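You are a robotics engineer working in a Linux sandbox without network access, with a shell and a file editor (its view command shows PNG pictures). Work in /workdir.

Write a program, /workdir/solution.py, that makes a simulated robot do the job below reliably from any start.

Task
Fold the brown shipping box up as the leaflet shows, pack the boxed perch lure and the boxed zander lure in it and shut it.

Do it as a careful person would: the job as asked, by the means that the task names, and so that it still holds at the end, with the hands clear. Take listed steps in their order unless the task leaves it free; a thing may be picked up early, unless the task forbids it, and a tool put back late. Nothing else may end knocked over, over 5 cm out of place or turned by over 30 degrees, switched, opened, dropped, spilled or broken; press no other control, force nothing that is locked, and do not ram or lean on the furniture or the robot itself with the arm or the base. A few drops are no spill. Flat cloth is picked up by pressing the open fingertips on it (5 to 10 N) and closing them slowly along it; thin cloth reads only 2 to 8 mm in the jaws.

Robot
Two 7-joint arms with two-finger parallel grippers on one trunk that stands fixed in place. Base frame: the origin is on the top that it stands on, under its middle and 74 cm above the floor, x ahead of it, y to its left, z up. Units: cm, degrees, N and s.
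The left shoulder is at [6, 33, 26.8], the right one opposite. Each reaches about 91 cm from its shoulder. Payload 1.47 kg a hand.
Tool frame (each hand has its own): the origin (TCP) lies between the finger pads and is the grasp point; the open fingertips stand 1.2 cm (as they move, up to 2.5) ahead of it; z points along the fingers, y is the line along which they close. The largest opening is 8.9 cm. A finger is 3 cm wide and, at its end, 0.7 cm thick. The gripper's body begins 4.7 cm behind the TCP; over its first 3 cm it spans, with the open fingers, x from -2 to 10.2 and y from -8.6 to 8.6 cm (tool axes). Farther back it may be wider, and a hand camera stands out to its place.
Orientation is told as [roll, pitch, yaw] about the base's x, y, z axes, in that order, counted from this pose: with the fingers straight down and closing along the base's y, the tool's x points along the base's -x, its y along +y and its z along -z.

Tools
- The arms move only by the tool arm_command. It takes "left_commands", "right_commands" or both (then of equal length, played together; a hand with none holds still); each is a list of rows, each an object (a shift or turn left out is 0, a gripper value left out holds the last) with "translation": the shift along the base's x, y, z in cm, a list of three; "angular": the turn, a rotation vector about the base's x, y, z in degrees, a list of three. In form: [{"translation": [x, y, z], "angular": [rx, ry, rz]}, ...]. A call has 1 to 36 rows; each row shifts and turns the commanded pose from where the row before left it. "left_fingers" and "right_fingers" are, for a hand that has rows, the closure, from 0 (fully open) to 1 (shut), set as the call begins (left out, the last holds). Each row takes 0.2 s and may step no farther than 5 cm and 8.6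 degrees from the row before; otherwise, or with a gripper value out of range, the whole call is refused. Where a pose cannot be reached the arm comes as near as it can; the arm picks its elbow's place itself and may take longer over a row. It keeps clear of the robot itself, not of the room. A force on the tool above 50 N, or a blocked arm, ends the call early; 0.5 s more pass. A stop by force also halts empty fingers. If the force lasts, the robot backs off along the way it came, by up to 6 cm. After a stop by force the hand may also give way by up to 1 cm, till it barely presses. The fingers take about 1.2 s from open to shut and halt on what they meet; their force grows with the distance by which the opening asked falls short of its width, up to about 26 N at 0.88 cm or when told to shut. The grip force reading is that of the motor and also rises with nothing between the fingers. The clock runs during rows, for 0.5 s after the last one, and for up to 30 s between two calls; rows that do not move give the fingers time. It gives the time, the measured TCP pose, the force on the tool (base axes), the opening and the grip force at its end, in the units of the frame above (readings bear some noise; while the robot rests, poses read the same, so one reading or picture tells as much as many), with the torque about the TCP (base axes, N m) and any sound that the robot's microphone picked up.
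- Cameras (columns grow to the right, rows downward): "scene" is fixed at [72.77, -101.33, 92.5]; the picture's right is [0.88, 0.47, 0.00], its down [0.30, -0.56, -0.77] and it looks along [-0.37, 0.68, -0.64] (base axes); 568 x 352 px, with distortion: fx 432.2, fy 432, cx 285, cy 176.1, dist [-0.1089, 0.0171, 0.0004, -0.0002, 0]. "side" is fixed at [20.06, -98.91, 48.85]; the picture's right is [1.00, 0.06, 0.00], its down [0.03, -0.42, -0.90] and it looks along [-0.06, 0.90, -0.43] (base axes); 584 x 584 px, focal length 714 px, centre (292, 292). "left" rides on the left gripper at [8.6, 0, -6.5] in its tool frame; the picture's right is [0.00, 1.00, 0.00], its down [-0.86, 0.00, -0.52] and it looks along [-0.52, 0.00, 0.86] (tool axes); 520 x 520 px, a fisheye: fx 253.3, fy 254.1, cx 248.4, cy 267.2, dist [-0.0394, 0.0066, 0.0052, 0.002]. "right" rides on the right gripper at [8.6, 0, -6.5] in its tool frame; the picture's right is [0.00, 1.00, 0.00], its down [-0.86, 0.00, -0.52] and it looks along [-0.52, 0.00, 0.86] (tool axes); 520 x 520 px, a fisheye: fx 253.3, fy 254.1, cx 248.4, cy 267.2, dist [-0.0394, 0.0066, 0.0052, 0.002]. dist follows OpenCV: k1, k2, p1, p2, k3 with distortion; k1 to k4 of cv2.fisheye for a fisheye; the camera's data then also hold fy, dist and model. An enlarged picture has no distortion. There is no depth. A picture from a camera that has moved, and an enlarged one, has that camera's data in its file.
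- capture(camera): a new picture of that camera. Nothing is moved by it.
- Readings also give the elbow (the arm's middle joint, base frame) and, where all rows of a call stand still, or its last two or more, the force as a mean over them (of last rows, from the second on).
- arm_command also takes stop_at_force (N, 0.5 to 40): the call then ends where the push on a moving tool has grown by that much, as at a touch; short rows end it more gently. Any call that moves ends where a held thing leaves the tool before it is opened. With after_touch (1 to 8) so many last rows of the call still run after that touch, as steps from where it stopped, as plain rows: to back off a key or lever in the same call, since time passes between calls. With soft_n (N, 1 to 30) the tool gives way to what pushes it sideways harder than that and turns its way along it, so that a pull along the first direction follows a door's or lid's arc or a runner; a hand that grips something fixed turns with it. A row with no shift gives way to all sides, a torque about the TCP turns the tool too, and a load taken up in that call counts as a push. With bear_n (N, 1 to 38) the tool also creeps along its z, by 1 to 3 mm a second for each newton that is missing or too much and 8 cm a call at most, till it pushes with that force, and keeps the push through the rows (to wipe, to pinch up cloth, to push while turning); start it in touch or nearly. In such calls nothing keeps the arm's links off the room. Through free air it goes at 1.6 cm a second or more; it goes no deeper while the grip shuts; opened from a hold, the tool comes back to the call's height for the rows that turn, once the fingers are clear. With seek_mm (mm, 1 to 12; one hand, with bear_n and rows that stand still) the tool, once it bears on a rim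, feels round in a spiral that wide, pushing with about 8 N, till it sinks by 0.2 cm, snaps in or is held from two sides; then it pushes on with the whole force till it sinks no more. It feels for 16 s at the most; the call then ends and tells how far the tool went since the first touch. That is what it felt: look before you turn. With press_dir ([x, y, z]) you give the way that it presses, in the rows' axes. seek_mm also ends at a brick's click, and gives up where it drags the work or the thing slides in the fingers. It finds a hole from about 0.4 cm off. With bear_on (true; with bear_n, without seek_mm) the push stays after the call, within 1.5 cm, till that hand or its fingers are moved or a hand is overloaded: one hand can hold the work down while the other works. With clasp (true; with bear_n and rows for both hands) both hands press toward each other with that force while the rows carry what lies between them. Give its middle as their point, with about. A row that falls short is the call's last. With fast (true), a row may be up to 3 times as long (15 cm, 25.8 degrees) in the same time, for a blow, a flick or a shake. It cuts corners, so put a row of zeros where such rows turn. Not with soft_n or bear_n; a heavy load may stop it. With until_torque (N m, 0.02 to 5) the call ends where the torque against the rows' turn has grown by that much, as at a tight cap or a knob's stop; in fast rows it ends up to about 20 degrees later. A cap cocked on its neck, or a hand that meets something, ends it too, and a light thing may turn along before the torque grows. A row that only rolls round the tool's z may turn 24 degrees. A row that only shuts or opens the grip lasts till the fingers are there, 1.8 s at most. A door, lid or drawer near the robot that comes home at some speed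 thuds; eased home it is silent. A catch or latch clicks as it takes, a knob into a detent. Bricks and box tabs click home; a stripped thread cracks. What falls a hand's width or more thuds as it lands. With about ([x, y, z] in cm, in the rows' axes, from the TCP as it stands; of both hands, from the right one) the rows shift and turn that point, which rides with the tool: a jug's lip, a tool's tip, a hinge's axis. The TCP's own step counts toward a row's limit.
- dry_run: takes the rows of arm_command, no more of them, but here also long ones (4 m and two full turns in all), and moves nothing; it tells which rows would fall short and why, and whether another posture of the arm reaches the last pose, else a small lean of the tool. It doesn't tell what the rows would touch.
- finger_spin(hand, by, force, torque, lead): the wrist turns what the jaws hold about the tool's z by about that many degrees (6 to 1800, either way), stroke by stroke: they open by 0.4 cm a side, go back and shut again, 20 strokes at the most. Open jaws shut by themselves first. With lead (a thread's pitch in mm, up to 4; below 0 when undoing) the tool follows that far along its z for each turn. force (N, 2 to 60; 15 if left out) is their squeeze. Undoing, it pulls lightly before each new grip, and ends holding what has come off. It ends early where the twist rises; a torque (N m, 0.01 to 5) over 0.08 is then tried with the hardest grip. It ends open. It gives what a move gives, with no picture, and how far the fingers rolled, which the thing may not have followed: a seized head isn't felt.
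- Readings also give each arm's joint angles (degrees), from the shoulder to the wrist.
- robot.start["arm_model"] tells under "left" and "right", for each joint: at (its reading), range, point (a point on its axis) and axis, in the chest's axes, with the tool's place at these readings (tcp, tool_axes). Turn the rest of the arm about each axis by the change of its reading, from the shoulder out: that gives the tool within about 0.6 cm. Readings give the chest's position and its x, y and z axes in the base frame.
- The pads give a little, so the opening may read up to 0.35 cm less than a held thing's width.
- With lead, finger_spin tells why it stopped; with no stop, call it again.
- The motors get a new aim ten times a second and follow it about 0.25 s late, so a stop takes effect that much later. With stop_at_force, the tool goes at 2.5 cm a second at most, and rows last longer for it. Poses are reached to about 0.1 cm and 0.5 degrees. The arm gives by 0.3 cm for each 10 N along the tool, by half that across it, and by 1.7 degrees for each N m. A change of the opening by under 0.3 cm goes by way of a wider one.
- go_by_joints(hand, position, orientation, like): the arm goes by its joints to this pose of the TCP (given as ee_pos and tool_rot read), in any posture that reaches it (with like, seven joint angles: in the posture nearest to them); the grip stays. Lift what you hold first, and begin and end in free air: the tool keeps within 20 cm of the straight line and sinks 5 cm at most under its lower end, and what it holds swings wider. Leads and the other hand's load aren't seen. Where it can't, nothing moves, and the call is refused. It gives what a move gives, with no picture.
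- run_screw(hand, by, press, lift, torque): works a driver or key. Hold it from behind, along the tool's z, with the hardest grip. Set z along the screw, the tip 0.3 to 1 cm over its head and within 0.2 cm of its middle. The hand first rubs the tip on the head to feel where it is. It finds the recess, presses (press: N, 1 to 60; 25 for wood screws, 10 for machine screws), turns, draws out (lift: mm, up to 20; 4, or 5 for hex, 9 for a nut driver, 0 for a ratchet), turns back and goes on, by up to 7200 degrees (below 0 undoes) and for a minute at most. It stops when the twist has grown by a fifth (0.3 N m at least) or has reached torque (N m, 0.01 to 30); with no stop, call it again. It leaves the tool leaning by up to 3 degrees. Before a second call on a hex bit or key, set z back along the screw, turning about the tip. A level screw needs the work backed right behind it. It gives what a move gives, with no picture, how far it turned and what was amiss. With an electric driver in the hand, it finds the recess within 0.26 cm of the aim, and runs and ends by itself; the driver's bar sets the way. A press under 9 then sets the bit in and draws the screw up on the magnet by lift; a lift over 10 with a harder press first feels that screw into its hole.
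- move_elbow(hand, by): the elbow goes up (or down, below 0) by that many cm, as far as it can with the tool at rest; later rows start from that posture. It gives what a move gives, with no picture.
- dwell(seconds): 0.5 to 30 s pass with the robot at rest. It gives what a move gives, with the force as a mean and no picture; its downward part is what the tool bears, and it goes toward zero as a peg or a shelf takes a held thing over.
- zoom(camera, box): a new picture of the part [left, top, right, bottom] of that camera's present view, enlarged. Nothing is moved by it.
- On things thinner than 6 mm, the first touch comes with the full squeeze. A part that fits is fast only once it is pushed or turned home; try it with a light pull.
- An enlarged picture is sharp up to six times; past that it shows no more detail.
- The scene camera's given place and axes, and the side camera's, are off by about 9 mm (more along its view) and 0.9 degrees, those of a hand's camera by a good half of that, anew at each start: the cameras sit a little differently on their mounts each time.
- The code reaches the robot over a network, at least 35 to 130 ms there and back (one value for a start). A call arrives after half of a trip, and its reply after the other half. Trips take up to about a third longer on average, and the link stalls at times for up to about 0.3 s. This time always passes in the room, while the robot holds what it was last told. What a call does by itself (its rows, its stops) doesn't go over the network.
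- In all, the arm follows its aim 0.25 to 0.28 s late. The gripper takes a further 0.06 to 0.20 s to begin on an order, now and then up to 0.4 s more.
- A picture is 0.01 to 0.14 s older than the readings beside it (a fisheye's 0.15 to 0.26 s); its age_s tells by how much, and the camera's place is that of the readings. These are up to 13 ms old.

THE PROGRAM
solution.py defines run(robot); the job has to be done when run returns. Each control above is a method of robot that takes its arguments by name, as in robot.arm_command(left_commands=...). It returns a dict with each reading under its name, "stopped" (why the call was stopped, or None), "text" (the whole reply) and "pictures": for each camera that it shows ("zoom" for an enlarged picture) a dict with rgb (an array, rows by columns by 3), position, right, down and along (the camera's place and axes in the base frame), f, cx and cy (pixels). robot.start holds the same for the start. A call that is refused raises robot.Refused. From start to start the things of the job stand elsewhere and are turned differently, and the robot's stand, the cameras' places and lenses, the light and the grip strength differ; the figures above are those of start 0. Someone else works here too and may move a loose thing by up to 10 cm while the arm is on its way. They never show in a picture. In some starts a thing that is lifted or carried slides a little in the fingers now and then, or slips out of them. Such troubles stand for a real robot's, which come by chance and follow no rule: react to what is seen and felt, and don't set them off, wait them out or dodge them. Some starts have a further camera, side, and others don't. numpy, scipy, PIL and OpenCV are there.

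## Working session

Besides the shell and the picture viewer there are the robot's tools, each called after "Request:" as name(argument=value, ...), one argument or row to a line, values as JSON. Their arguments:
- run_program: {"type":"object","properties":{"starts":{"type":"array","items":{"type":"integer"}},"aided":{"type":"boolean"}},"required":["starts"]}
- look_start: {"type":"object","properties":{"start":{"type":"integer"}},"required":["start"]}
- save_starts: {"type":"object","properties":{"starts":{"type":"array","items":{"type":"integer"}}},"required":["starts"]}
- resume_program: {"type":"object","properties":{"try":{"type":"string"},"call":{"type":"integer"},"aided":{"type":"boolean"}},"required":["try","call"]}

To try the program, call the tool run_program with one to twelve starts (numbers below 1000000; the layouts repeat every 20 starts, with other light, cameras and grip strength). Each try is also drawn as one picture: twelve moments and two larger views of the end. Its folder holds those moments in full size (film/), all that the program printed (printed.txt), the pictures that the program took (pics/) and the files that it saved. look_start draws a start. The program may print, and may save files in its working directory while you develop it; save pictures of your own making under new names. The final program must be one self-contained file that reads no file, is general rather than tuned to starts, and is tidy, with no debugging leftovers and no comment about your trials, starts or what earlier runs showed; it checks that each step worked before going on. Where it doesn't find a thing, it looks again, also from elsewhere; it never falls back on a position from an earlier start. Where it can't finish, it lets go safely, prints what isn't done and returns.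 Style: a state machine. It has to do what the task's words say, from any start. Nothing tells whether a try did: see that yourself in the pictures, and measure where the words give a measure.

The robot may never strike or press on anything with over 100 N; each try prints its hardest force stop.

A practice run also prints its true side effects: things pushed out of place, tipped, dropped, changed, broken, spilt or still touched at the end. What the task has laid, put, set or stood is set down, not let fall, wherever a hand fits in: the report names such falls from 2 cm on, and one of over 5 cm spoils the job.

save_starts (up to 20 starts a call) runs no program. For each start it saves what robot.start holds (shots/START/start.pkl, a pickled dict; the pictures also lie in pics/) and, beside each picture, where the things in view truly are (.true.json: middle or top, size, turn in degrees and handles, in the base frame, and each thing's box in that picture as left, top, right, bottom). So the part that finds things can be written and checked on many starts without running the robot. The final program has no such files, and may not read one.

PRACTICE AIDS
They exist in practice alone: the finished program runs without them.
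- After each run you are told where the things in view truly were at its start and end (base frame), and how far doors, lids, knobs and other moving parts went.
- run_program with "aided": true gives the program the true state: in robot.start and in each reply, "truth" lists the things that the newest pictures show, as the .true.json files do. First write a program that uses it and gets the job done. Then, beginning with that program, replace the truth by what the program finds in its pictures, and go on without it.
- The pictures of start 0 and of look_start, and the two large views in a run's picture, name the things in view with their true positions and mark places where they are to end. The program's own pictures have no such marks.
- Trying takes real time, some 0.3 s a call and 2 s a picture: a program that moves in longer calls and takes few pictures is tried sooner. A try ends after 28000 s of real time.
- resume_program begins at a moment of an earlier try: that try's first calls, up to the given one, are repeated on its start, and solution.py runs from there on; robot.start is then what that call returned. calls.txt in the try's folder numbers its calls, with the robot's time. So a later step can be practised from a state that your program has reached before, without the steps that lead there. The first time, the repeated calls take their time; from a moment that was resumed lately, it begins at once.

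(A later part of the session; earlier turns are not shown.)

```bash
cd /workdir; ls; ls dev dev/src; cat dev/build.sh; cat dev/src/a_geometry.py
```

```text
__pycache__
dev
pics
runs
shots
solution.py
start0
tmp
dev:
build.sh
e1.py
e10.py
e11.py
e12.py
e13.py
e14.py
e15.py
e16.py
e17.py
e18.py
e19.py
e2.py
e20.py
e21.py
e22.py
e23.py
e24.py
e25.py
e26.py
e3.py
e4.py
e5.py
e6.py
e7.py
e8.py
e9.py
f1.py
f2.py
f3.py
f4.py
f5.py
f6.py
fake.py
ik.py
kin.py
lay.py
lib.py
mk.sh
offline.py
s1.py
sim.py
src
survey.py
t1.py
t2.py
t3.py
v1.py
v2.py
v3.py
v4.py
v5.py
v6.py
v7.py
vis0.py

dev/src:
a_geometry.py
b_arm.py
c_room.py
d_things.py
e_sight.py
f_survey.py
#!/bin/bash
cd /workdir; python3 - "$@" <<'P'
import sys,glob
open('solution.py','w').write('\n\n'.join(open(f).read().strip('\n')+'\n' for f in sorted(glob.glob('dev/src/*.py'))+sys.argv[1:]))
P
python3 -m py_compile solution.py && wc -l solution.py
"""Folds the brown shipping box, packs the perch and the zander lure and shuts the lid.

Lengths are in cm, angles in degrees, forces in N; a pose is a 4 x 4 matrix.
The box's own axes: x to its right side, y to its back wall, z up, from the middle of its floor.
"""
import itertools
import math
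from dataclasses import dataclass, field, replace

import cv2
import numpy as np
from scipy import ndimage, sparse
from scipy.sparse.csgraph import dijkstra
from scipy.spatial.transform import Rotation

X, Y, Z = np.eye(3)


class Setback(Exception):
    """A step did not go as planned; the job looks again and carries on from what it sees."""


class Stuck(Exception):
    """The job cannot be finished."""


# ---------------------------------------------------------------- geometry

def vec(*values):
    return np.array(values, float)


def dot(a, b):
    return np.einsum('...i,...i', a, b)


def length(a):
    return np.sqrt(dot(a, a))


def unit(a):
    return a / (length(a)[..., None] + 1e-12)


def cos_sin(angle):
    return np.cos(np.radians(angle)), np.sin(np.radians(angle))


def wrap(angle):
    return (angle + 180) % 360 - 180


def shift(offset):
    pose = np.tile(np.eye(4), np.shape(offset)[:-1] + (1, 1))
    pose[..., :3, 3] = offset
    return pose


def turn(axis, angle, about=None):
    """The turn(s) by `angle` round a unit axis through `about`."""
    c, s = (np.asarray(v)[..., None, None] for v in cos_sin(angle))
    k = np.zeros((4, 4))
    k[:3, :3] = np.cross(np.eye(3), axis)
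    pose = np.eye(4) + s * k + (1 - c) * (k @ k)
    return pose if about is None else shift(about) @ pose @ shift(-about)


def placed(place):
    """The pose(s) of something that lies on the table at (x, y, yaw)."""
    place = np.asarray(place, float)
    return shift(place * (1, 1, 0)) @ turn(Z, place[..., 2])


def apply(pose, points):
    return points @ np.swapaxes(pose[..., :3, :3], -1, -2) + pose[..., None, :3, 3]


def position(pose):
    return pose[..., :3, 3]


def motion(start, end):
    """The shift and the rotation vector that lead from one pose to another."""
    spin = Rotation.from_matrix(end[..., :3, :3] @ np.swapaxes(start[..., :3, :3], -1, -2))
    return position(end) - position(start), spin.as_rotvec(degrees=True)


def moved(pose, offset, spin):
    result = shift(position(pose) + offset)
    result[:3, :3] = Rotation.from_rotvec(spin, degrees=True).as_matrix() @ pose[:3, :3]
    return result


def pieces(offset, spin, step, angle):
    return max(1, math.ceil(max(length(offset) / step, length(spin) / angle) - 1e-6))


def filled_in(poses, step, angle):
    """The same way with no gap wider than `step` and `angle`."""
    result = [poses[0]]
    for start, end in zip(poses, poses[1:]):
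        offset, spin = motion(start, end)
        n = pieces(offset, spin, step, angle)
        result += [moved(start, offset * i / n, spin * i / n) for i in range(1, n + 1)]
    return np.array(result)


def block(xs, ys, zs):
    return vec(*itertools.product(xs, ys, zs))


def segment_distance(points, start, end):
    along = np.clip(dot(points - start, end - start) / dot(end - start, end - start), 0, 1)
    return length(points - start - along[..., None] * (end - start))
```

```bash
cd /workdir; cat dev/src/b_arm.py
```

```text
# ---------------------------------------------------------------- the robot's shape and reach

SIDE = {'left': 1, 'right': -1}
OTHER = {'left': 'right', 'right': 'left'}
SHOULDER = {hand: vec(6, 33 * side, 26.8) for hand, side in SIDE.items()}
LINKS = vec((0, 0, 0), (0, 0, 29.3), (5.25, 0, 0), (-7.75, 0, 34.25), (0, 0, 0), (-7.6, 0, 9.7), (0, 0, 15))
LOWEST_JOINTS = vec(-170, -110, -170, 35, -170, -90, -170)
HIGHEST_JOINTS = vec(170, 110, 170, 164, 170, 150, 170)
FINGERS_DOWN = np.diag([-1., 1, -1, 1])
WIDEST = 8.9
PAD = 1.55

# Balls that cover an arm: (frame, x, y, z, radius); frames 0 to 6 ride on the joints, 7 is the tool.
BALLS = vec((1, 0, 0, 0, 8), (1, 0, 0, 14, 6), (1, 0, 0, 26, 6),
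            (3, 0, 6, 0, 5.2), (3, 0, -6, 0, 5.2), (3, -5, 0, 8, 6), (3, -7.7, 0, 17, 5.5),
            (4, 0, 0, -9, 6), (4, 0, 3, 0, 4.5), (4, 0, -3, 0, 4.5), (5, -7.6, 0, 0, 4.5), (5, -7.6, 0, 6, 4.2),
            (7, 0, 0, -15, 4), (7, 0, 2, -11, 3.4), (7, 0, -2, -11, 3.4), (7, 0, 3, -6, 2.8), (7, 0, -3, -6, 2.8),
            (7, -4.4, 0, -10.1, 2.2), (7, 9.2, 0, -8.3, 2.4), (7, 0, 0, -2.5, 2.2), (7, 0, 0, 0.8, 1.7))
BALL_FRAME, RADIUS = BALLS[:, 0].astype(int), BALLS[:, 4]
UPPER_ARM, WRIST_AND_HAND, HAND = slice(0, 3), slice(8, None), slice(12, None)

# The parts of the robot that never move: (one end, other end, radius).
STAND = [(vec(0, 0, -5), vec(0, 0, 4), 5), (vec(-10, 0, 10), vec(5, 0, 10), 3.2), (vec(0, 0, 10), vec(0, 0, 120), 2),
         (vec(6, 33, -5), vec(6, 33, 18), 6), (vec(6, -33, -5), vec(6, -33, 18), 6)]


def tip_ahead(opening):
    """How far the fingertips stand ahead of the TCP, from the fingers' linkage."""
    angle = math.acos((opening / 2 - 0.9) / 5.5) - math.atan2(4.204, 3.547)
    return 3.547 * math.sin(angle) + 4.204 * math.cos(angle) - 2.99


def finger(point, out, lean=0, corner=0, tilt=0, opening=0):
    """The tool pose with the fingertips at `point` and the camera toward `out`.

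    The hand leans toward `out` by `lean` and is tilted round `out` by `tilt`;
    `corner` picks the pad's edge that is at the point: -1 away from the camera, 1 toward it.
    """
    pose = np.eye(4)
    pose[:3, :3] = np.column_stack([out, np.cross(-Z, out), -Z])
    tip = vec(corner * PAD, 0, tip_ahead(opening))
    return shift(point) @ turn(out, tilt) @ turn(np.cross(Z, out), lean) @ pose @ shift(-tip)


def arm_frames(hand, joints):
    pose, frames = shift(SHOULDER[hand]), []
    for j, link in enumerate(LINKS):
        pose = pose @ turn(Y if j % 2 else -SIDE[hand] * Z, joints[..., j])
        frames.append(pose)
        pose = pose @ shift(link)
    return np.stack(frames + [pose @ turn(Z, 180)], -3)


def tool_pose(hand, joints):
    return arm_frames(hand, joints)[..., 7, :, :]


def arm_balls(hand, joints):
    frames = arm_frames(hand, joints)[..., BALL_FRAME, :3, :]
    return dot(frames[..., :3], BALLS[:, None, 1:4]) + frames[..., 3]


def joints_for(hand, pose, swivel, wrist, shoulder=-1):
    """The joints for a tool pose, with the elbow swung inboard by `swivel`.

    `wrist` and `shoulder` (1 or -1) pick among the ways to bend these joints; wrist -1 reaches nearer.
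    """
    tool_x, tool_z = pose[..., :3, 0], pose[..., :3, 2]
    flange = position(pose) - 24.7 * tool_z - SHOULDER[hand]
    centre = flange - wrist * 7.6 * unit(flange * (1, 1, 0))
    upper, fore = 29.77, 35.12
    c, s = cos_sin(swivel * SIDE[hand])
    for _ in range(7):
        bend = np.arccos(np.clip((dot(centre, centre) - upper ** 2 - fore ** 2) / (2 * upper * fore), -1, 1))
        elbow = bend + math.radians(22.91)
        rise = (math.radians(10.16) + np.arctan2(fore * np.sin(bend), upper + fore * np.cos(bend)))[..., None]
        line = unit(centre)
        level = unit(np.cross(Z, line))
        y4 = c * level + s * np.cross(line, level)
        up = np.cross(line, y4)
        z5 = line * np.cos(rise - elbow[..., None]) + up * np.sin(rise - elbow[..., None])
        y6 = wrist * unit(np.cross(z5, tool_z))
        x6 = np.cross(y6, tool_z)
        before, centre = centre, flange + 7.6 * x6
    z3 = line * np.cos(rise) + up * np.sin(rise)
    y2 = shoulder * unit(np.cross(Z, z3))
    sign = -SIDE[hand]
    joints = np.degrees(np.stack([
        sign * np.arctan2(-y2[..., 0], y2[..., 1]), shoulder * np.arccos(np.clip(z3[..., 2], -1, 1)),
        sign * np.arctan2(-dot(y4, np.cross(y2, z3)), dot(y4, y2)), elbow,
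        sign * np.arctan2(-dot(y6, np.cross(y4, z5)), dot(y6, y4)), wrist * np.arccos(np.clip(dot(z5, tool_z), -1, 1)),
        sign * np.arctan2(-dot(tool_x, y6), -dot(tool_x, x6))], -1))
    return np.where(length(centre - before)[..., None] < 0.5, joints, 180.)


def postures(hand, pose):
    ways = itertools.product((20, 35, 50, 65), (1, -1), (1, -1))
    joints = np.array([joints_for(hand, pose, *way) for way in ways])
    return joints[joint_room(joints) > 0]


def follow(hand, joints, poses):
    """The joints along the tool's way when the arm turns them as little as it can, for several first postures."""
    way = []
    for pose in poses:
        for _ in range(2):
            frames = arm_frames(hand, joints)
            offset, spin = motion(frames[:, 7], pose)
            axes = np.stack([frames[:, j, :3, 1] if j % 2 else -SIDE[hand] * frames[:, j, :3, 2] for j in range(7)], 1)
            effect = np.concatenate([np.cross(axes, position(frames[:, 7:]) - position(frames[:, :7])), 20 * axes], 2)
            error = np.concatenate([offset, 20 * np.radians(spin)], 1)[..., None]
            change = effect @ np.linalg.solve(effect.transpose(0, 2, 1) @ effect + 0.5 * np.eye(6), error)
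            joints = joints + np.degrees(change[..., 0])
        way.append(np.where(length(error[..., 0])[:, None] < 0.6, joints, 180.))
    return np.stack(way, 1)


def joint_room(joints, which=slice(None)):
    """The room to the nearest joint limit; 3 degrees count as much as 1 cm."""
    return np.minimum(joints - LOWEST_JOINTS, HIGHEST_JOINTS - joints)[..., which].min(-1) / 3


def ball_gaps(balls, others, mine=slice(None), theirs=slice(None)):
    apart = length(balls[..., mine, None, :] - others[..., None, theirs, :])
    return apart - RADIUS[mine, None] - RADIUS[theirs]


def stand_distance(points):
    return np.min([segment_distance(points, start, end) - radius for start, end, radius in STAND], 0)


def own_room(balls):
    """How clear an arm is of the robot's stand and of itself."""
    stand = (stand_distance(balls[..., 3:, :]) - RADIUS[3:]).min(-1)
    return np.minimum(stand, ball_gaps(balls, balls, WRIST_AND_HAND, UPPER_ARM).min((-1, -2))) - 1


def mutual_room(balls, others, together):
    """How clear the arms are of each other. Hands that work `together` have ways laid out to miss each other."""
    gaps = ball_gaps(balls, others) - 1.5
    if together:
        gaps[..., HAND.start - 2:, HAND.start - 2:] = np.inf
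    return gaps.min((-1, -2))


# ---------------------------------------------------------------- driving the robot

class Hands:
    """Sends moves as poses and keeps the latest readings."""

    def __init__(self, robot):
        self.robot = robot
        self.reading = robot.start
        self.heard = ''
        self.aim = {hand: self.pose(hand) for hand in SIDE}

    def pose(self, hand):
        pose = shift(vec(*self.reading[hand + '_ee_pos']))
        pose[:3, :3] = Rotation.from_euler('xyz', self.reading[hand + '_tool_rot'], degrees=True).as_matrix()
        return pose @ FINGERS_DOWN

    def joints(self, hand):
        return vec(*self.reading[hand + '_joint angles'])

    def force(self, hand):
        return vec(*self.reading[hand + '_force'])

    def opening(self, hand):
        return float(np.clip(self.reading[hand + '_opening'], 0, WIDEST))

    def call(self, tool, **arguments):
        try:
            reply = getattr(self.robot, tool)(**arguments)
        except self.robot.Refused as refusal:
            raise Setback(f'{tool} was refused: {refusal}') from None
        if 'left_ee_pos' in reply:
            self.reading = reply
        self.heard += str(reply.get('heard') or '')
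        return reply

    def move(self, ways, step=3., angle=8., opening=None, rest=0, **options):
        """Plays the hands' lists of poses together. Returns whether a touch that was asked for ended it."""
        count = max(map(len, ways.values()))
        ways = {hand: [self.aim[hand], *way] + [way[-1]] * (count - len(way)) for hand, way in ways.items()}
        rows = {hand: [] for hand in ways}
        for i in range(count):
            legs = {hand: motion(way[i], way[i + 1]) for hand, way in ways.items()}
            n = max(pieces(*leg, step, angle) for leg in legs.values())
            for hand, (offset, spin) in legs.items():
                rows[hand] += [{'translation': (offset / n).tolist(), 'angular': (spin / n).tolist()}] * n
        rows = {hand: listed + [{'translation': [0, 0, 0]}] * rest for hand, listed in rows.items()}
        fingers = {hand + '_fingers': 1 - width / WIDEST for hand, width in (opening or {}).items()}
        for first in range(0, max(map(len, rows.values())), 36):
            commands = {hand + '_commands': listed[first:first + 36] for hand, listed in rows.items()}
            reply = self.call('arm_command', **commands, **(fingers if first == 0 else {}), **options)
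            short = 'out of reach' in reply['text']
            if short or reply['stopped']:
                self.aim.update({hand: self.pose(hand) for hand in ways})
                if short or 'stop_at_force' not in options or 'blocked' in str(reply['stopped']):
                    raise Setback(reply['stopped'] or 'a pose was out of reach')
                return True
        self.aim.update({hand: self.pose(hand) if 'bear_n' in options else way[-1] for hand, way in ways.items()})
        return False

    def go(self, hand, *poses, opening=None, **options):
        opening = None if opening is None else {hand: opening}
        return self.move({hand: poses or [self.aim[hand]]}, opening=opening, **options)

    def nudge(self, hand, offset, **options):
        return self.go(hand, shift(offset) @ self.aim[hand], **options)

    def jump(self, hand, joints, pose=None):
        """Goes straight by the joints."""
        pose = tool_pose(hand, joints) if pose is None else pose
        angles = Rotation.from_matrix((pose @ FINGERS_DOWN)[:3, :3]).as_euler('xyz', degrees=True)
        reply = self.call('go_by_joints', hand=hand, position=position(pose).tolist(),
                          orientation=angles.tolist(), like=joints.tolist())
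        self.aim[hand] = self.pose(hand) if reply['stopped'] else pose
        if reply['stopped']:
            raise Setback(reply['stopped'])

    def wait(self, seconds):
        self.call('dwell', seconds=seconds)
```

```bash
cd /workdir; cat dev/src/c_room.py dev/src/d_things.py
```

```text
# ---------------------------------------------------------------- the room and ways through it

MAP_CORNER, MAP_SHAPE = vec(-45, -90), (125, 181)
MAP = np.stack([*np.indices(MAP_SHAPE) + MAP_CORNER[:, None, None], np.zeros(MAP_SHAPE)], -1)
TALL, LOW = 28, 3


def signed_distance(inside):
    """For each map cell, how far it lies outside the marked cells."""
    if not inside.any():
        return np.full(MAP_SHAPE, 100.)
    return np.where(inside, 0.5 - ndimage.distance_transform_edt(inside), ndimage.distance_transform_edt(~inside) - 0.5)


def cells_at(points):
    cells = np.zeros(MAP_SHAPE, bool)
    cells[tuple(np.clip(np.round(points[:, :2] - MAP_CORNER), 0, np.subtract(MAP_SHAPE, 1)).astype(int).T)] = True
    return cells


def on_map(values, points):
    cells = np.moveaxis(points[..., :2] - MAP_CORNER, -1, 0)
    return ndimage.map_coordinates(values, cells.reshape(2, -1), order=1, mode='nearest').reshape(cells.shape[1:])


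class Room:
    """Distances to the table's edge, to tall things (the leaflet) and to low ones (the board with the lures).

    Walls and shelves may stand close by, so the arms keep within the span that is known to be free.
    """

    def __init__(self, hands):
        self.off_table = np.full(MAP_SHAPE, -100.)
        self.tall = self.low = np.full(MAP_SHAPE, 100.)
        self.span = vec(-45, 45)
        for hand in SIDE:
            self.widen(arm_balls(hand, hands.joints(hand))[1:, 1], RADIUS[1:] - 1)

    def widen(self, ys, margin):
        self.span = vec(min(self.span[0], np.min(ys - margin)), max(self.span[1], np.max(ys + margin)))

    def clearance(self, balls, picking=False):
        balls, radius = balls[..., 1:, :], RADIUS[1:]
        x, y, z = np.moveaxis(balls, -1, 0)
        room = np.minimum(np.minimum(y - self.span[0], self.span[1] - y), x + 23)
        room = np.minimum(room, np.maximum(on_map(self.tall, balls), z - TALL) - 1.5)
        low = np.maximum(on_map(self.low, balls), z - LOW) - 0.7
        if picking:
            low[..., -2:] = np.inf
        return (np.minimum(room, low) - radius).min(-1)


def straight_enough(hand, start, end):
    """Whether the robot takes this move by the joints as it is, without a way round of its own."""
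    way = position(tool_pose(hand, np.linspace(start, end, 12)))
    return segment_distance(way, way[0], way[-1] + 1e-3).max() < 15 and way[:, 2].min() > min(way[[0, -1], 2]) - 3.5


def route(hand, start, goal, clearance):
    """Joint waypoints from start to goal that keep clear, straight or by one point on the way; None if there are none."""
    needed = min(0, clearance(np.array([start, goal])).min()) - 0.3
    if clearance(np.linspace(start, goal, 30)).min() > needed:
        return [goal]
    random = np.random.default_rng(0)
    for spread in (8, 16, 30, 50):
        vias = start + random.uniform(0.1, 0.9, (150, 1)) * (goal - start) + random.normal(0, spread, (150, 7))
        for steps in (1, 5, 24):
            shares = np.linspace(1, 0, steps, endpoint=False)[:, None, None]
            for end in (start, goal):
                vias = vias[clearance(end + shares * (vias - end)).min(0) > needed]
        if len(vias):
            return [vias[np.argmin(length(vias - start) + length(vias - goal))], goal]
    return None


def travel(hands, hand, waypoints, pose):
    legs = [hands.joints(hand), *waypoints]
    while len(legs) > 1:
        if straight_enough(hand, legs[0], legs[1]):
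            legs.pop(0)
            hands.jump(hand, legs[0], pose if len(legs) == 1 else None)
        else:
            legs.insert(1, (legs[0] + legs[1]) / 2)
# ---------------------------------------------------------------- the box and the lures

class Shape:
    """Flat convex panels, each given as (parent, outline) and hinged on its outline's first edge."""

    def __init__(self, panels, height, thickness):
        self.names = list(panels)
        self.parents = [self.names.index(parent or name) for name, (parent, _) in panels.items()]
        self.outlines = [vec(*[(x, y, height) for x, y in outline]) for _, outline in panels.values()]
        self.height, self.thickness = height, thickness
        self.inward = [self.inward_normals(outline) for outline in self.outlines]
        self.rims = [self.spaced(outline, 1.5)[0] for outline in self.outlines]
        marks = [self.edge_marks(i) for i in range(len(panels))]
        self.marks, self.tangents, self.hinged = (np.concatenate(part) for part in zip(*marks))
        self.owner = np.repeat(np.arange(len(panels)), [len(part[0]) for part in marks])

    @staticmethod
    def inward_normals(outline):
        normals = unit(np.cross(Z, np.roll(outline, -1, 0) - outline))
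        return normals * np.sign(dot(normals, outline.mean(0) - outline))[:, None]

    @staticmethod
    def spaced(outline, gap, phase=0.):
        """Points along an outline, with the direction and the number of their edge."""
        edges = np.roll(outline, -1, 0) - outline
        counts = np.maximum(np.round(length(edges) / gap), 1).astype(int)
        edge = np.repeat(np.arange(len(outline)), counts)
        shares = np.concatenate([(np.arange(n) + phase) / n for n in counts])
        return outline[edge] + shares[:, None] * edges[edge], unit(edges)[edge], edge

    def edge_marks(self, i):
        points, tangents, edge = self.spaced(self.outlines[i], 0.8, 0.5)
        keep = np.ones(len(points), bool)
        for child, parent in enumerate(self.parents):
            if parent == i != child:
                keep &= segment_distance(points, *self.outlines[child][:2]) > 0.2
        return points[keep], tangents[keep], (edge[keep] == 0) & (i > 0)

    def frames(self, angles):
        """Each panel's pose, for points given as on the flat blank."""
        frames = [np.eye(4)]
        for i, name in enumerate(self.names[1:], 1):
            fold = turn(np.cross(self.inward[i][0], Z), angles[name], self.outlines[i][0]) if angles.get(name) else np.eye(4)
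            frames.append(frames[self.parents[i]] @ fold)
        return np.array(frames)

    def covers(self, i, points, margin=0.):
        return (dot(points[..., None, :] - self.outlines[i], self.inward[i]) > -margin).all(-1)

    def surface(self, angles, gap=2.5):
        """Points spread over all panels, and the panel of each."""
        points, owners = [], []
        for i, frame in enumerate(self.frames(angles)):
            low, high = self.outlines[i].min(0), self.outlines[i].max(0)
            grid = block(*[np.linspace(low[k] + 0.3, high[k] - 0.3, round((high - low)[k] / gap) + 1) for k in (0, 1)], low[2:])
            points.append(apply(frame, grid[self.covers(i, grid)]))
            owners += [i] * len(points[-1])
        return np.concatenate(points), np.array(owners)


def band(half_width, near, far):
    return [(-half_width, near), (half_width, near), (half_width, far), (-half_width, far)]


def mirrored(outline, across, along=1):
    return [(x * across, y * along) for x, y in outline]


ACROSS = {'right': 1, 'left': -1}
ALONG = {'front': -1, 'back': 1}
BLANK = Shape({
    'floor': (None, band(9.4, -6.65, 6.65)),
    **{f'{side} side': ('floor', mirrored([(9.4, -6.3), (9.4, 6.3), (15.5, 6.3), (15.5, -6.3)], u))
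       for side, u in ACROSS.items()},
    **{f'{side} {end} ear': (f'{side} side', mirrored([(9.7, 6.3), (15.4, 6.3), (15.4, 10.8), (14.55, 12.25), (9.7, 12.25)], u, v))
       for side, u in ACROSS.items() for end, v in ALONG.items()},
    'front wall': ('floor', band(9.5, -6.65, -12.75)),
    'wall top': ('front wall', band(9.1, -12.75, -13.45)),
    'inner wall': ('wall top', [(-9.1, -13.45), (9.1, -13.45), (8.85, -19.45), (-8.85, -19.45)]),
    'back wall': ('floor', band(9.5, 6.65, 12.75)),
    'lid': ('back wall', band(8.97, 12.75, 25.05)),
    'flap': ('lid', [(-8.3, 25.05), (8.3, 25.05), (7.3, 30.3), (-7.3, 30.3)]),
    **{f'{side} wing': ('lid', mirrored([(8.97, 24.3), (8.97, 13.35), (10.2, 13.6), (11.5, 14.6), (12.8, 16.2), (13.7, 17.8),
                                         (14.25, 19.5), (14.25, 22.2)], u)) for side, u in ACROSS.items()},
}, height=0.15, thickness=0.3)

# A lure lies in a clear case on a coloured card; the card is what the cameras see.
CASE = vec(14.5, 4.8, 2)
CARD = Shape({'card': (None, band(7.1, -2.25, 2.25))}, height=0.2, thickness=0)
BOARD = Shape({'board': (None, band(9.5, -13.5, 13.5))}, height=0.5, thickness=1)
BOARD_TOP = 0.9


@dataclass
class Thing:
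    """Where a thing lies (x, y, yaw), on what height, and how far its panels are folded."""
    name: str
    shape: Shape
    place: np.ndarray = None
    level: float = 0.
    angles: dict = field(default_factory=dict)

    @property
    def pose(self):
        return shift(self.level * Z) @ placed(self.place)

    def frames(self):
        return self.pose @ self.shape.frames(self.angles)

    def footprint(self, margin=0.):
        """The map cells under the thing."""
        return ndimage.distance_transform_edt(~cells_at(apply(self.pose, self.shape.surface(self.angles, 0.6)[0]))) <= margin

    def changed(self, place=None, **angles):
        return replace(self, place=self.place if place is None else place, angles={**self.angles, **angles})
```

```bash
cd /workdir; cat dev/src/e_sight.py dev/src/f_survey.py
```

```text
# ---------------------------------------------------------------- seeing

# A thing's colour next to the table's, as tests that must all hold: weights of log red, green and blue, and a least sum.
# The box is brown, the perch lure's card green and the zander lure's yellow.
TINTS = {'table': vec((-1, 0, 1, -0.16)), 'box': vec((1, 0, -1, 0.22)),
         'perch': vec((-1, 1.6, -0.6, 0.14), (-3, 3, 0, -0.15)),
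         'zander': vec((-0.9, 1.9, -1, 0.19), (4, -4, 0, 0.16))}


def robot_blobs(hands, viewer):
    """Balls (centre, radius) that cover what the robot may hide from a hand's camera."""
    links = [(start, end, radius + 0.8) for start, end, radius in STAND]
    for hand in SIDE:
        joints = position(arm_frames(hand, hands.joints(hand)))
        links += [(joints[a], joints[b], radius) for a, b, radius in ((0, 2, 8), (2, 4, 8.5), (4, 6, 6))
                  if hand != viewer or a == 0]
        half, tip = hands.opening(hand) / 2, tip_ahead(hands.opening(hand))
        parts = [((0, 0, -15), (0, 0, -7), 5.5), ((-4, 0, -10), (9, 0, -8.5), 3)] if hand != viewer else []
        for side in (1, -1):
            parts += [((x, side * (half + 0.5), tip - 0.6), (x, side * (half + 0.8), tip - 4), 1.15) for x in (-1, 0, 1)]
            parts += [((0, side * (half + 1), tip - 4.6), (0, side * (half + 3.8), tip - 6.4), 2),
                      ((0, side * (half + 3.8), tip - 6.4), (0, 0, -5), 2)]
        links += [(*apply(hands.pose(hand), vec(start, end)), radius) for start, end, radius in parts]
    return [(centre, radius) for start, end, radius in links
            for centre in np.linspace(np.maximum(start, (-99, -99, 0)), end, 2 + int(2 * length(end - start) / radius))]


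class Picture:
    """A hand camera's picture in log colours, with a mask of what the robot does not hide."""

    def __init__(self, shot, hand, hands, eyes):
        self.shot, self.hand, self.eyes = shot, hand, eyes
        self.mount = shift(vec(*shot['position']))
        self.mount[:3, :3] = np.column_stack([shot['right'], shot['down'], shot['along']])
        self.logs = np.log(cv2.GaussianBlur(np.asarray(shot['rgb'], np.float32), (0, 0), 0.7) + 4)
        self.bright, self.tints = self.logs.mean(2), {}
        clear = (self.bright > math.log(13)).astype(np.uint8)
        clear[int(shot['cy'] + 0.6 * shot['f']):] = 0
        centres, radii = map(np.array, zip(*robot_blobs(hands, hand)))
        pixels, ahead = self.project(centres)
        distances = length(centres - position(self.mount))
        for pixel, distance, radius in zip(pixels[ahead], distances[ahead], radii[ahead]):
            size = shot['f'] * math.asin(min(radius / distance, 0.6))
            cv2.circle(clear, np.round(pixel).astype(int).tolist(), round(size), 0, -1)
        self.clear = cv2.erode(clear, np.ones((7, 7)), borderValue=0)

    @property
    def pose(self):
        error = self.eyes.errors[self.hand]
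        return self.mount @ moved(np.eye(4), error[:3], error[3:])

    def project(self, points, pose=None):
        pose = self.pose if pose is None else pose
        local = (points - position(pose)) @ pose[:3, :3]
        sideways = length(local[..., :2]) + 1e-9
        angle = np.arctan2(sideways, local[..., 2])
        spread = angle * np.polyval([*self.shot['dist'][::-1], 1], np.minimum(angle, 1.4) ** 2) / sideways
        scale, centre = vec(self.shot['f'], self.shot['fy']), vec(self.shot['cx'], self.shot['cy'])
        return centre + scale * local[..., :2] * spread[..., None], angle < 1.45

    @staticmethod
    def sample(image, pixels):
        rows_and_columns = [pixels[..., 1].ravel(), pixels[..., 0].ravel()]
        return ndimage.map_coordinates(image, rows_and_columns, np.float32, order=1).reshape(pixels.shape[:-1])

    def at(self, image, points):
        """The image's values where these points show, and whether they show."""
        pixels, ahead = self.project(points)
        return self.sample(image, pixels), ahead & (self.sample(self.clear, pixels) > 0.5)

    def tint(self, name):
        """Above 0 where the colour is the thing's."""
        if name not in self.tints:
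            colours = self.logs - self.eyes.table_colour[self.hand]
            self.tints[name] = np.min([colours @ test[:3] - test[3] for test in TINTS[name]], 0)
        return self.tints[name]

    def silhouette(self, thing):
        mask = np.zeros(self.clear.shape, np.uint8)
        for frame, rim in zip(thing.frames(), thing.shape.rims):
            pixels, ahead = self.project(apply(frame, rim))
            if ahead.sum() > 2:
                cv2.fillPoly(mask, [np.round(pixels[ahead] * 16).astype(np.int32)], 1, shift=4)
        return mask


def in_sight(thing, points, eye):
    """Whether none of the thing's panels lies between the eye and each point."""
    free = np.ones(len(points), bool)
    for i, frame in enumerate(np.linalg.inv(thing.frames())):
        start, rays = apply(frame, points), apply(frame, eye[None]) - apply(frame, points)
        share = (thing.shape.height - start[:, 2]) / (rays[:, 2] + 1e-9)
        between = (share * length(rays) > 0.4) & (share < 1)
        free[between] &= ~thing.shape.covers(i, (start + share[:, None] * rays)[between], 0.1)
    return free


class Edges:
    """A thing's edges as one picture should show them, and how strongly it shows edges beside each."""
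    OFFSETS = np.linspace(-1, 1, 41)

    def __init__(self, thing, picture, reach):
        shape, eye = thing.shape, position(picture.pose)
        frames = thing.frames()
        points = dot(frames[shape.owner, :3, :3], shape.marks[:, None]) + position(frames[shape.owner])
        tangents = dot(frames[shape.owner, :3, :3], shape.tangents[:, None])
        self.marks = np.flatnonzero(picture.at(picture.clear, points)[1] & in_sight(thing, points, eye))
        points, tangents, owner = points[self.marks], tangents[self.marks], shape.owner[self.marks]
        across = unit(np.cross(tangents, points - eye))
        self.pixels = picture.project(points)[0]
        along = picture.project(points + 0.25 * tangents)[0] - self.pixels
        self.normals = unit(along[:, ::-1] * (1, -1))
        self.scale = np.abs(dot(picture.project(points + 0.1 * across)[0] - self.pixels, self.normals)) * 10
        self.share = np.minimum(length(along) * 4 / self.scale, 1)

        # Against the table an edge shows as a step in colour at the card's rim; against other card, as a change of brightness.
        covered = picture.silhouette(thing)
        probe = self.normals * (2 + 0.3 * self.scale[:, None])
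        self.outward = np.round(picture.sample(covered, self.pixels - probe) - picture.sample(covered, self.pixels + probe))
        neighbour = np.where(shape.hinged[self.marks], np.array(shape.parents)[owner], owner)
        bulge = np.maximum(*[np.abs(dot(frames[i, :3, 2], across)) for i in (owner, neighbour)])
        self.rim = self.outward * bulge * shape.thickness / 2 * self.scale
        self.steps = self.OFFSETS * np.maximum(reach * self.scale, 2.5)[:, None]
        line = self.pixels[:, None] + (self.rim[:, None] + self.steps)[..., None] * self.normals[:, None]
        strip = line + np.multiply.outer([-1, 0, 1], along)[:, :, None]
        slope = lambda image, half: (picture.sample(image, strip - half * self.normals[:, None])
                                     - picture.sample(image, strip + half * self.normals[:, None])).mean(0)
        colour = self.outward[:, None] * slope(picture.tint(thing.name), 1.5) / 0.1
        shade = np.abs(slope(picture.bright, 1)) / 0.05
        self.strength = np.where(self.outward[:, None] != 0, colour, shade) * picture.sample(picture.clear, line)

    def matches(self):
        """Each edge's distance in pixels from the best edge in the picture, and how far that is to be trusted."""
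        best = np.argmax(np.sqrt(np.maximum(self.strength, 0)) * (1 - 0.4 * self.OFFSETS ** 2), 1)
        peak = self.strength[np.arange(len(best)), best]
        near = np.abs(self.steps - self.steps[np.arange(len(best)), best, None]) < 3
        weights = np.maximum(self.strength - 0.6 * peak[:, None], 0) * near + 1e-9
        trust = np.clip(peak - 0.7, 0, 1) * self.share * np.where(self.outward != 0, 1, 0.15)
        return (weights * self.steps).sum(1) / weights.sum(1), trust * (best > 0) * (best < len(self.OFFSETS) - 1)

    def agreement(self):
        """For each edge, from -1 if the picture shows none near to 1 if it shows a clear one."""
        return np.clip((self.strength * (1 - 0.5 * self.OFFSETS ** 2)).max(1) - 1, -1, 1) * self.share


class Eyes:
    """Takes pictures, fits the things to them and learns on the way how the cameras sit on their mounts."""

    def __init__(self, hands, room):
        self.hands, self.room = hands, room
        self.errors = {hand: np.zeros(6) for hand in SIDE}
        self.certainty = np.diag(np.tile(1 / 0.4 ** 2, 12))
        self.table_colour = {}

    def look(self, *cameras):
        self.hands.wait(0.5)
        pictures = [Picture(self.hands.call('capture', camera=hand)['pictures'][hand], hand, self.hands, self)
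                    for hand in cameras or SIDE]
        return pictures

    def learn_table_colour(self, pictures):
        """The table is the least red of what lies round the robot's feet."""
        for hand in SIDE:
            colours = []
            for picture in (picture for picture in pictures if picture.hand == hand):
                pixels, ahead = picture.project(block(range(-4, 27), range(-36, 37), [0]))
                pixels = pixels[ahead & (picture.sample(picture.clear, pixels) > 0.5)].astype(int)
                colours.append(picture.logs[pixels[:, 1], pixels[:, 0]])
            colours = np.concatenate(colours)
            warmth = colours[:, 0] - colours[:, 2]
            self.table_colour[hand] = np.median(colours[np.abs(warmth - np.percentile(warmth, 15)) < 0.05], 0)

    def evidence(self, name, pictures, height):
        """A map of how much the pictures show of a thing's colour at that height: from -1 (none) to 1, and 0 where hidden."""
        seen = [picture.at(np.clip(picture.tint(name) * 15, -1, 1), MAP + height * Z) for picture in pictures]
        return sum(values * shown for values, shown in seen) / np.maximum(sum(shown * 1 for _, shown in seen), 1)

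    def fit(self, thing, pictures, free=(), reaches=(1.2, 0.7, 0.4, 0.4), learn=False):
        """The thing, moved and with its `free` panels turned so that its edges lie on those in the pictures."""
        count = 3 + len(free)
        size = count + 12 + 6 * len(pictures)
        prior = np.diag(np.r_[[0.01] * 3, [0.01] * len(free), [0] * 12, np.tile([100] * 3 + [50] * 3, len(pictures))])
        prior[count:count + 12, count:count + 12] = self.certainty + (0 if learn else 1e6) * np.eye(12)
        total = np.zeros(size)

        def altered(change):
            return thing.changed(thing.place + change[:3], **{name: thing.angles.get(name, 0) + change[3 + k] for k, name in enumerate(free)})

        def marks(change):
            frames = altered(change).frames()[thing.shape.owner]
            return dot(frames[:, :3, :3], thing.shape.marks[:, None]) + position(frames)

        for reach in reaches:
            points = marks(np.zeros(count))
            nudged = [marks(0.05 * step) for step in np.eye(count)]
            slopes, misses, trusts = [], [], []
            for n, picture in enumerate(pictures):
                edges = Edges(thing, picture, reach)
                seen = [picture.project(each[edges.marks])[0] for each in nudged]
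                seen += [picture.project(points[edges.marks], picture.pose @ moved(np.eye(4), step[:3], step[3:]))[0] for step in 0.05 * np.eye(6)]
                effect = dot(np.array(seen) - edges.pixels, edges.normals).T / 0.05
                slope = np.zeros((len(effect), size))
                slope[:, :count] = effect[:, :count]
                for first in (count + 6 * list(SIDE).index(picture.hand), count + 12 + 6 * n):
                    slope[:, first:first + 6] = effect[:, count:]
                slopes.append(slope)
                miss, trust = edges.matches()
                misses.append(miss)
                trusts.append(trust)
            slope, miss, trust = map(np.concatenate, (slopes, misses, trusts))
            change = np.zeros(size)
            for tolerance in np.geomspace(6 * reach, 0.8, 6):
                weights = trust / (1 + ((miss - slope @ change) / tolerance) ** 2) ** 2
                normal = slope.T * weights @ slope + prior
                change = np.linalg.solve(normal, slope.T * weights @ miss - prior @ total)
            thing = altered(change)
            total[:count + 12] += change[:count + 12]
            for k, hand in enumerate(SIDE):
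                self.errors[hand] = self.errors[hand] + change[count + 6 * k:count + 6 * k + 6]
        if learn:
            self.certainty = np.linalg.inv(np.linalg.inv(normal)[count:count + 12, count:count + 12])
        return thing

    def quality(self, thing, pictures):
        """How well the thing's outline agrees with the pictures, from -1 to 1, and on how many points that rests."""
        edges = [Edges(thing, picture, 0.35) for picture in pictures]
        agreement = np.concatenate([each.agreement()[each.outward != 0] for each in edges])
        return agreement.sum() / (sum(each.share[each.outward != 0].sum() for each in edges) + 5), len(agreement)

    def search(self, thing, pictures, allowed=True):
        """The thing at the place where it best explains the pictures, anywhere on the `allowed` map cells."""
        width = np.ptp(np.concatenate(thing.shape.outlines)[:, 0 if thing.shape is not CARD else 1])
        points = thing.shape.surface(thing.angles, 3 if thing.shape is BLANK else 1.2)[0]
        if thing.shape is BOARD:
            points = points[~BOARD.covers(0, points, -2)]
        points = points + thing.level * Z
        heights, levels = np.unique(np.round(points[:, 2] / 1.5) * 1.5, return_inverse=True)
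        evidence = np.array([self.evidence(thing.name, pictures, height) for height in heights])
        evidence -= ndimage.grey_opening(evidence, (1, int(width) + 4, int(width) + 4))
        evidence = np.pad(evidence * allowed, ((0, 0), (40, 40), (40, 40)))
        yaws = np.arange(0, 360 if thing.shape is BLANK else 180, 6)
        scores = np.zeros((len(yaws), *MAP_SHAPE), np.float32)
        for score, yaw in zip(scores, yaws):
            for level, (i, j) in zip(levels, np.round(apply(turn(Z, yaw), points)[:, :2]).astype(int) + 40):
                score += evidence[level, i:i + MAP_SHAPE[0], j:j + MAP_SHAPE[1]]
        peaks = np.argwhere((scores == ndimage.maximum_filter(scores, 7, mode='wrap')) & (scores > max(0.5 * scores.max(), 0)))
        peaks = sorted(peaks, key=lambda peak: -scores[tuple(peak)])[:5]
        found = [self.fit(thing.changed(vec(*MAP[i, j, :2], yaws[k])), pictures, reaches=(2, 1.2, 0.7, 0.4)) for k, i, j in peaks]
        return max(found, key=lambda each: np.prod(self.quality(each, pictures)), default=None)
# ---------------------------------------------------------------- mapping the table

def disc(radius):
    return cv2.getStructuringElement(cv2.MORPH_ELLIPSE, (2 * radius + 1,) * 2)


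def hull(cells):
    result = np.zeros(MAP_SHAPE, np.uint8)
    if cells.any():
        cv2.fillConvexPoly(result, cv2.convexHull(np.argwhere(cells)[:, ::-1].astype(np.int32)), 1)
    return result > 0


def map_table(eyes, pictures, things):
    """The table is the convex patch of its own colour round the robot's feet and the things on it."""
    bare = ndimage.binary_opening(eyes.evidence('table', pictures, 0) > 0.3, disc(1)) & (np.abs(MAP[..., 1]) < 46)
    feet = segment_distance(MAP, SHOULDER['left'] * (1, 1, 0), SHOULDER['right'] * (1, 1, 0)) < 6
    labels = ndimage.label(bare | feet | things)[0]
    return hull((labels == labels[feet][0]) & (bare | feet))


def map_leaflet(pictures, free):
    """The leaflet stands on, or hides, the largest patch of cells that the pictures show as covered with print."""
    printed = np.zeros(MAP_SHAPE, bool)
    for picture in pictures:
        lines = cv2.dilate(cv2.morphologyEx(picture.bright, cv2.MORPH_BLACKHAT, disc(3)), disc(2))
        values, shown = picture.at(lines * cv2.erode(picture.clear, disc(4), borderValue=0), MAP)
        printed |= shown & free & (values > 0.17)
    labels, count = ndimage.label(ndimage.binary_dilation(printed, disc(5)))
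    sizes = np.bincount(labels[printed], minlength=count + 1)
    return hull(printed & (labels == sizes.argmax()) & (sizes.max() > 60))
```

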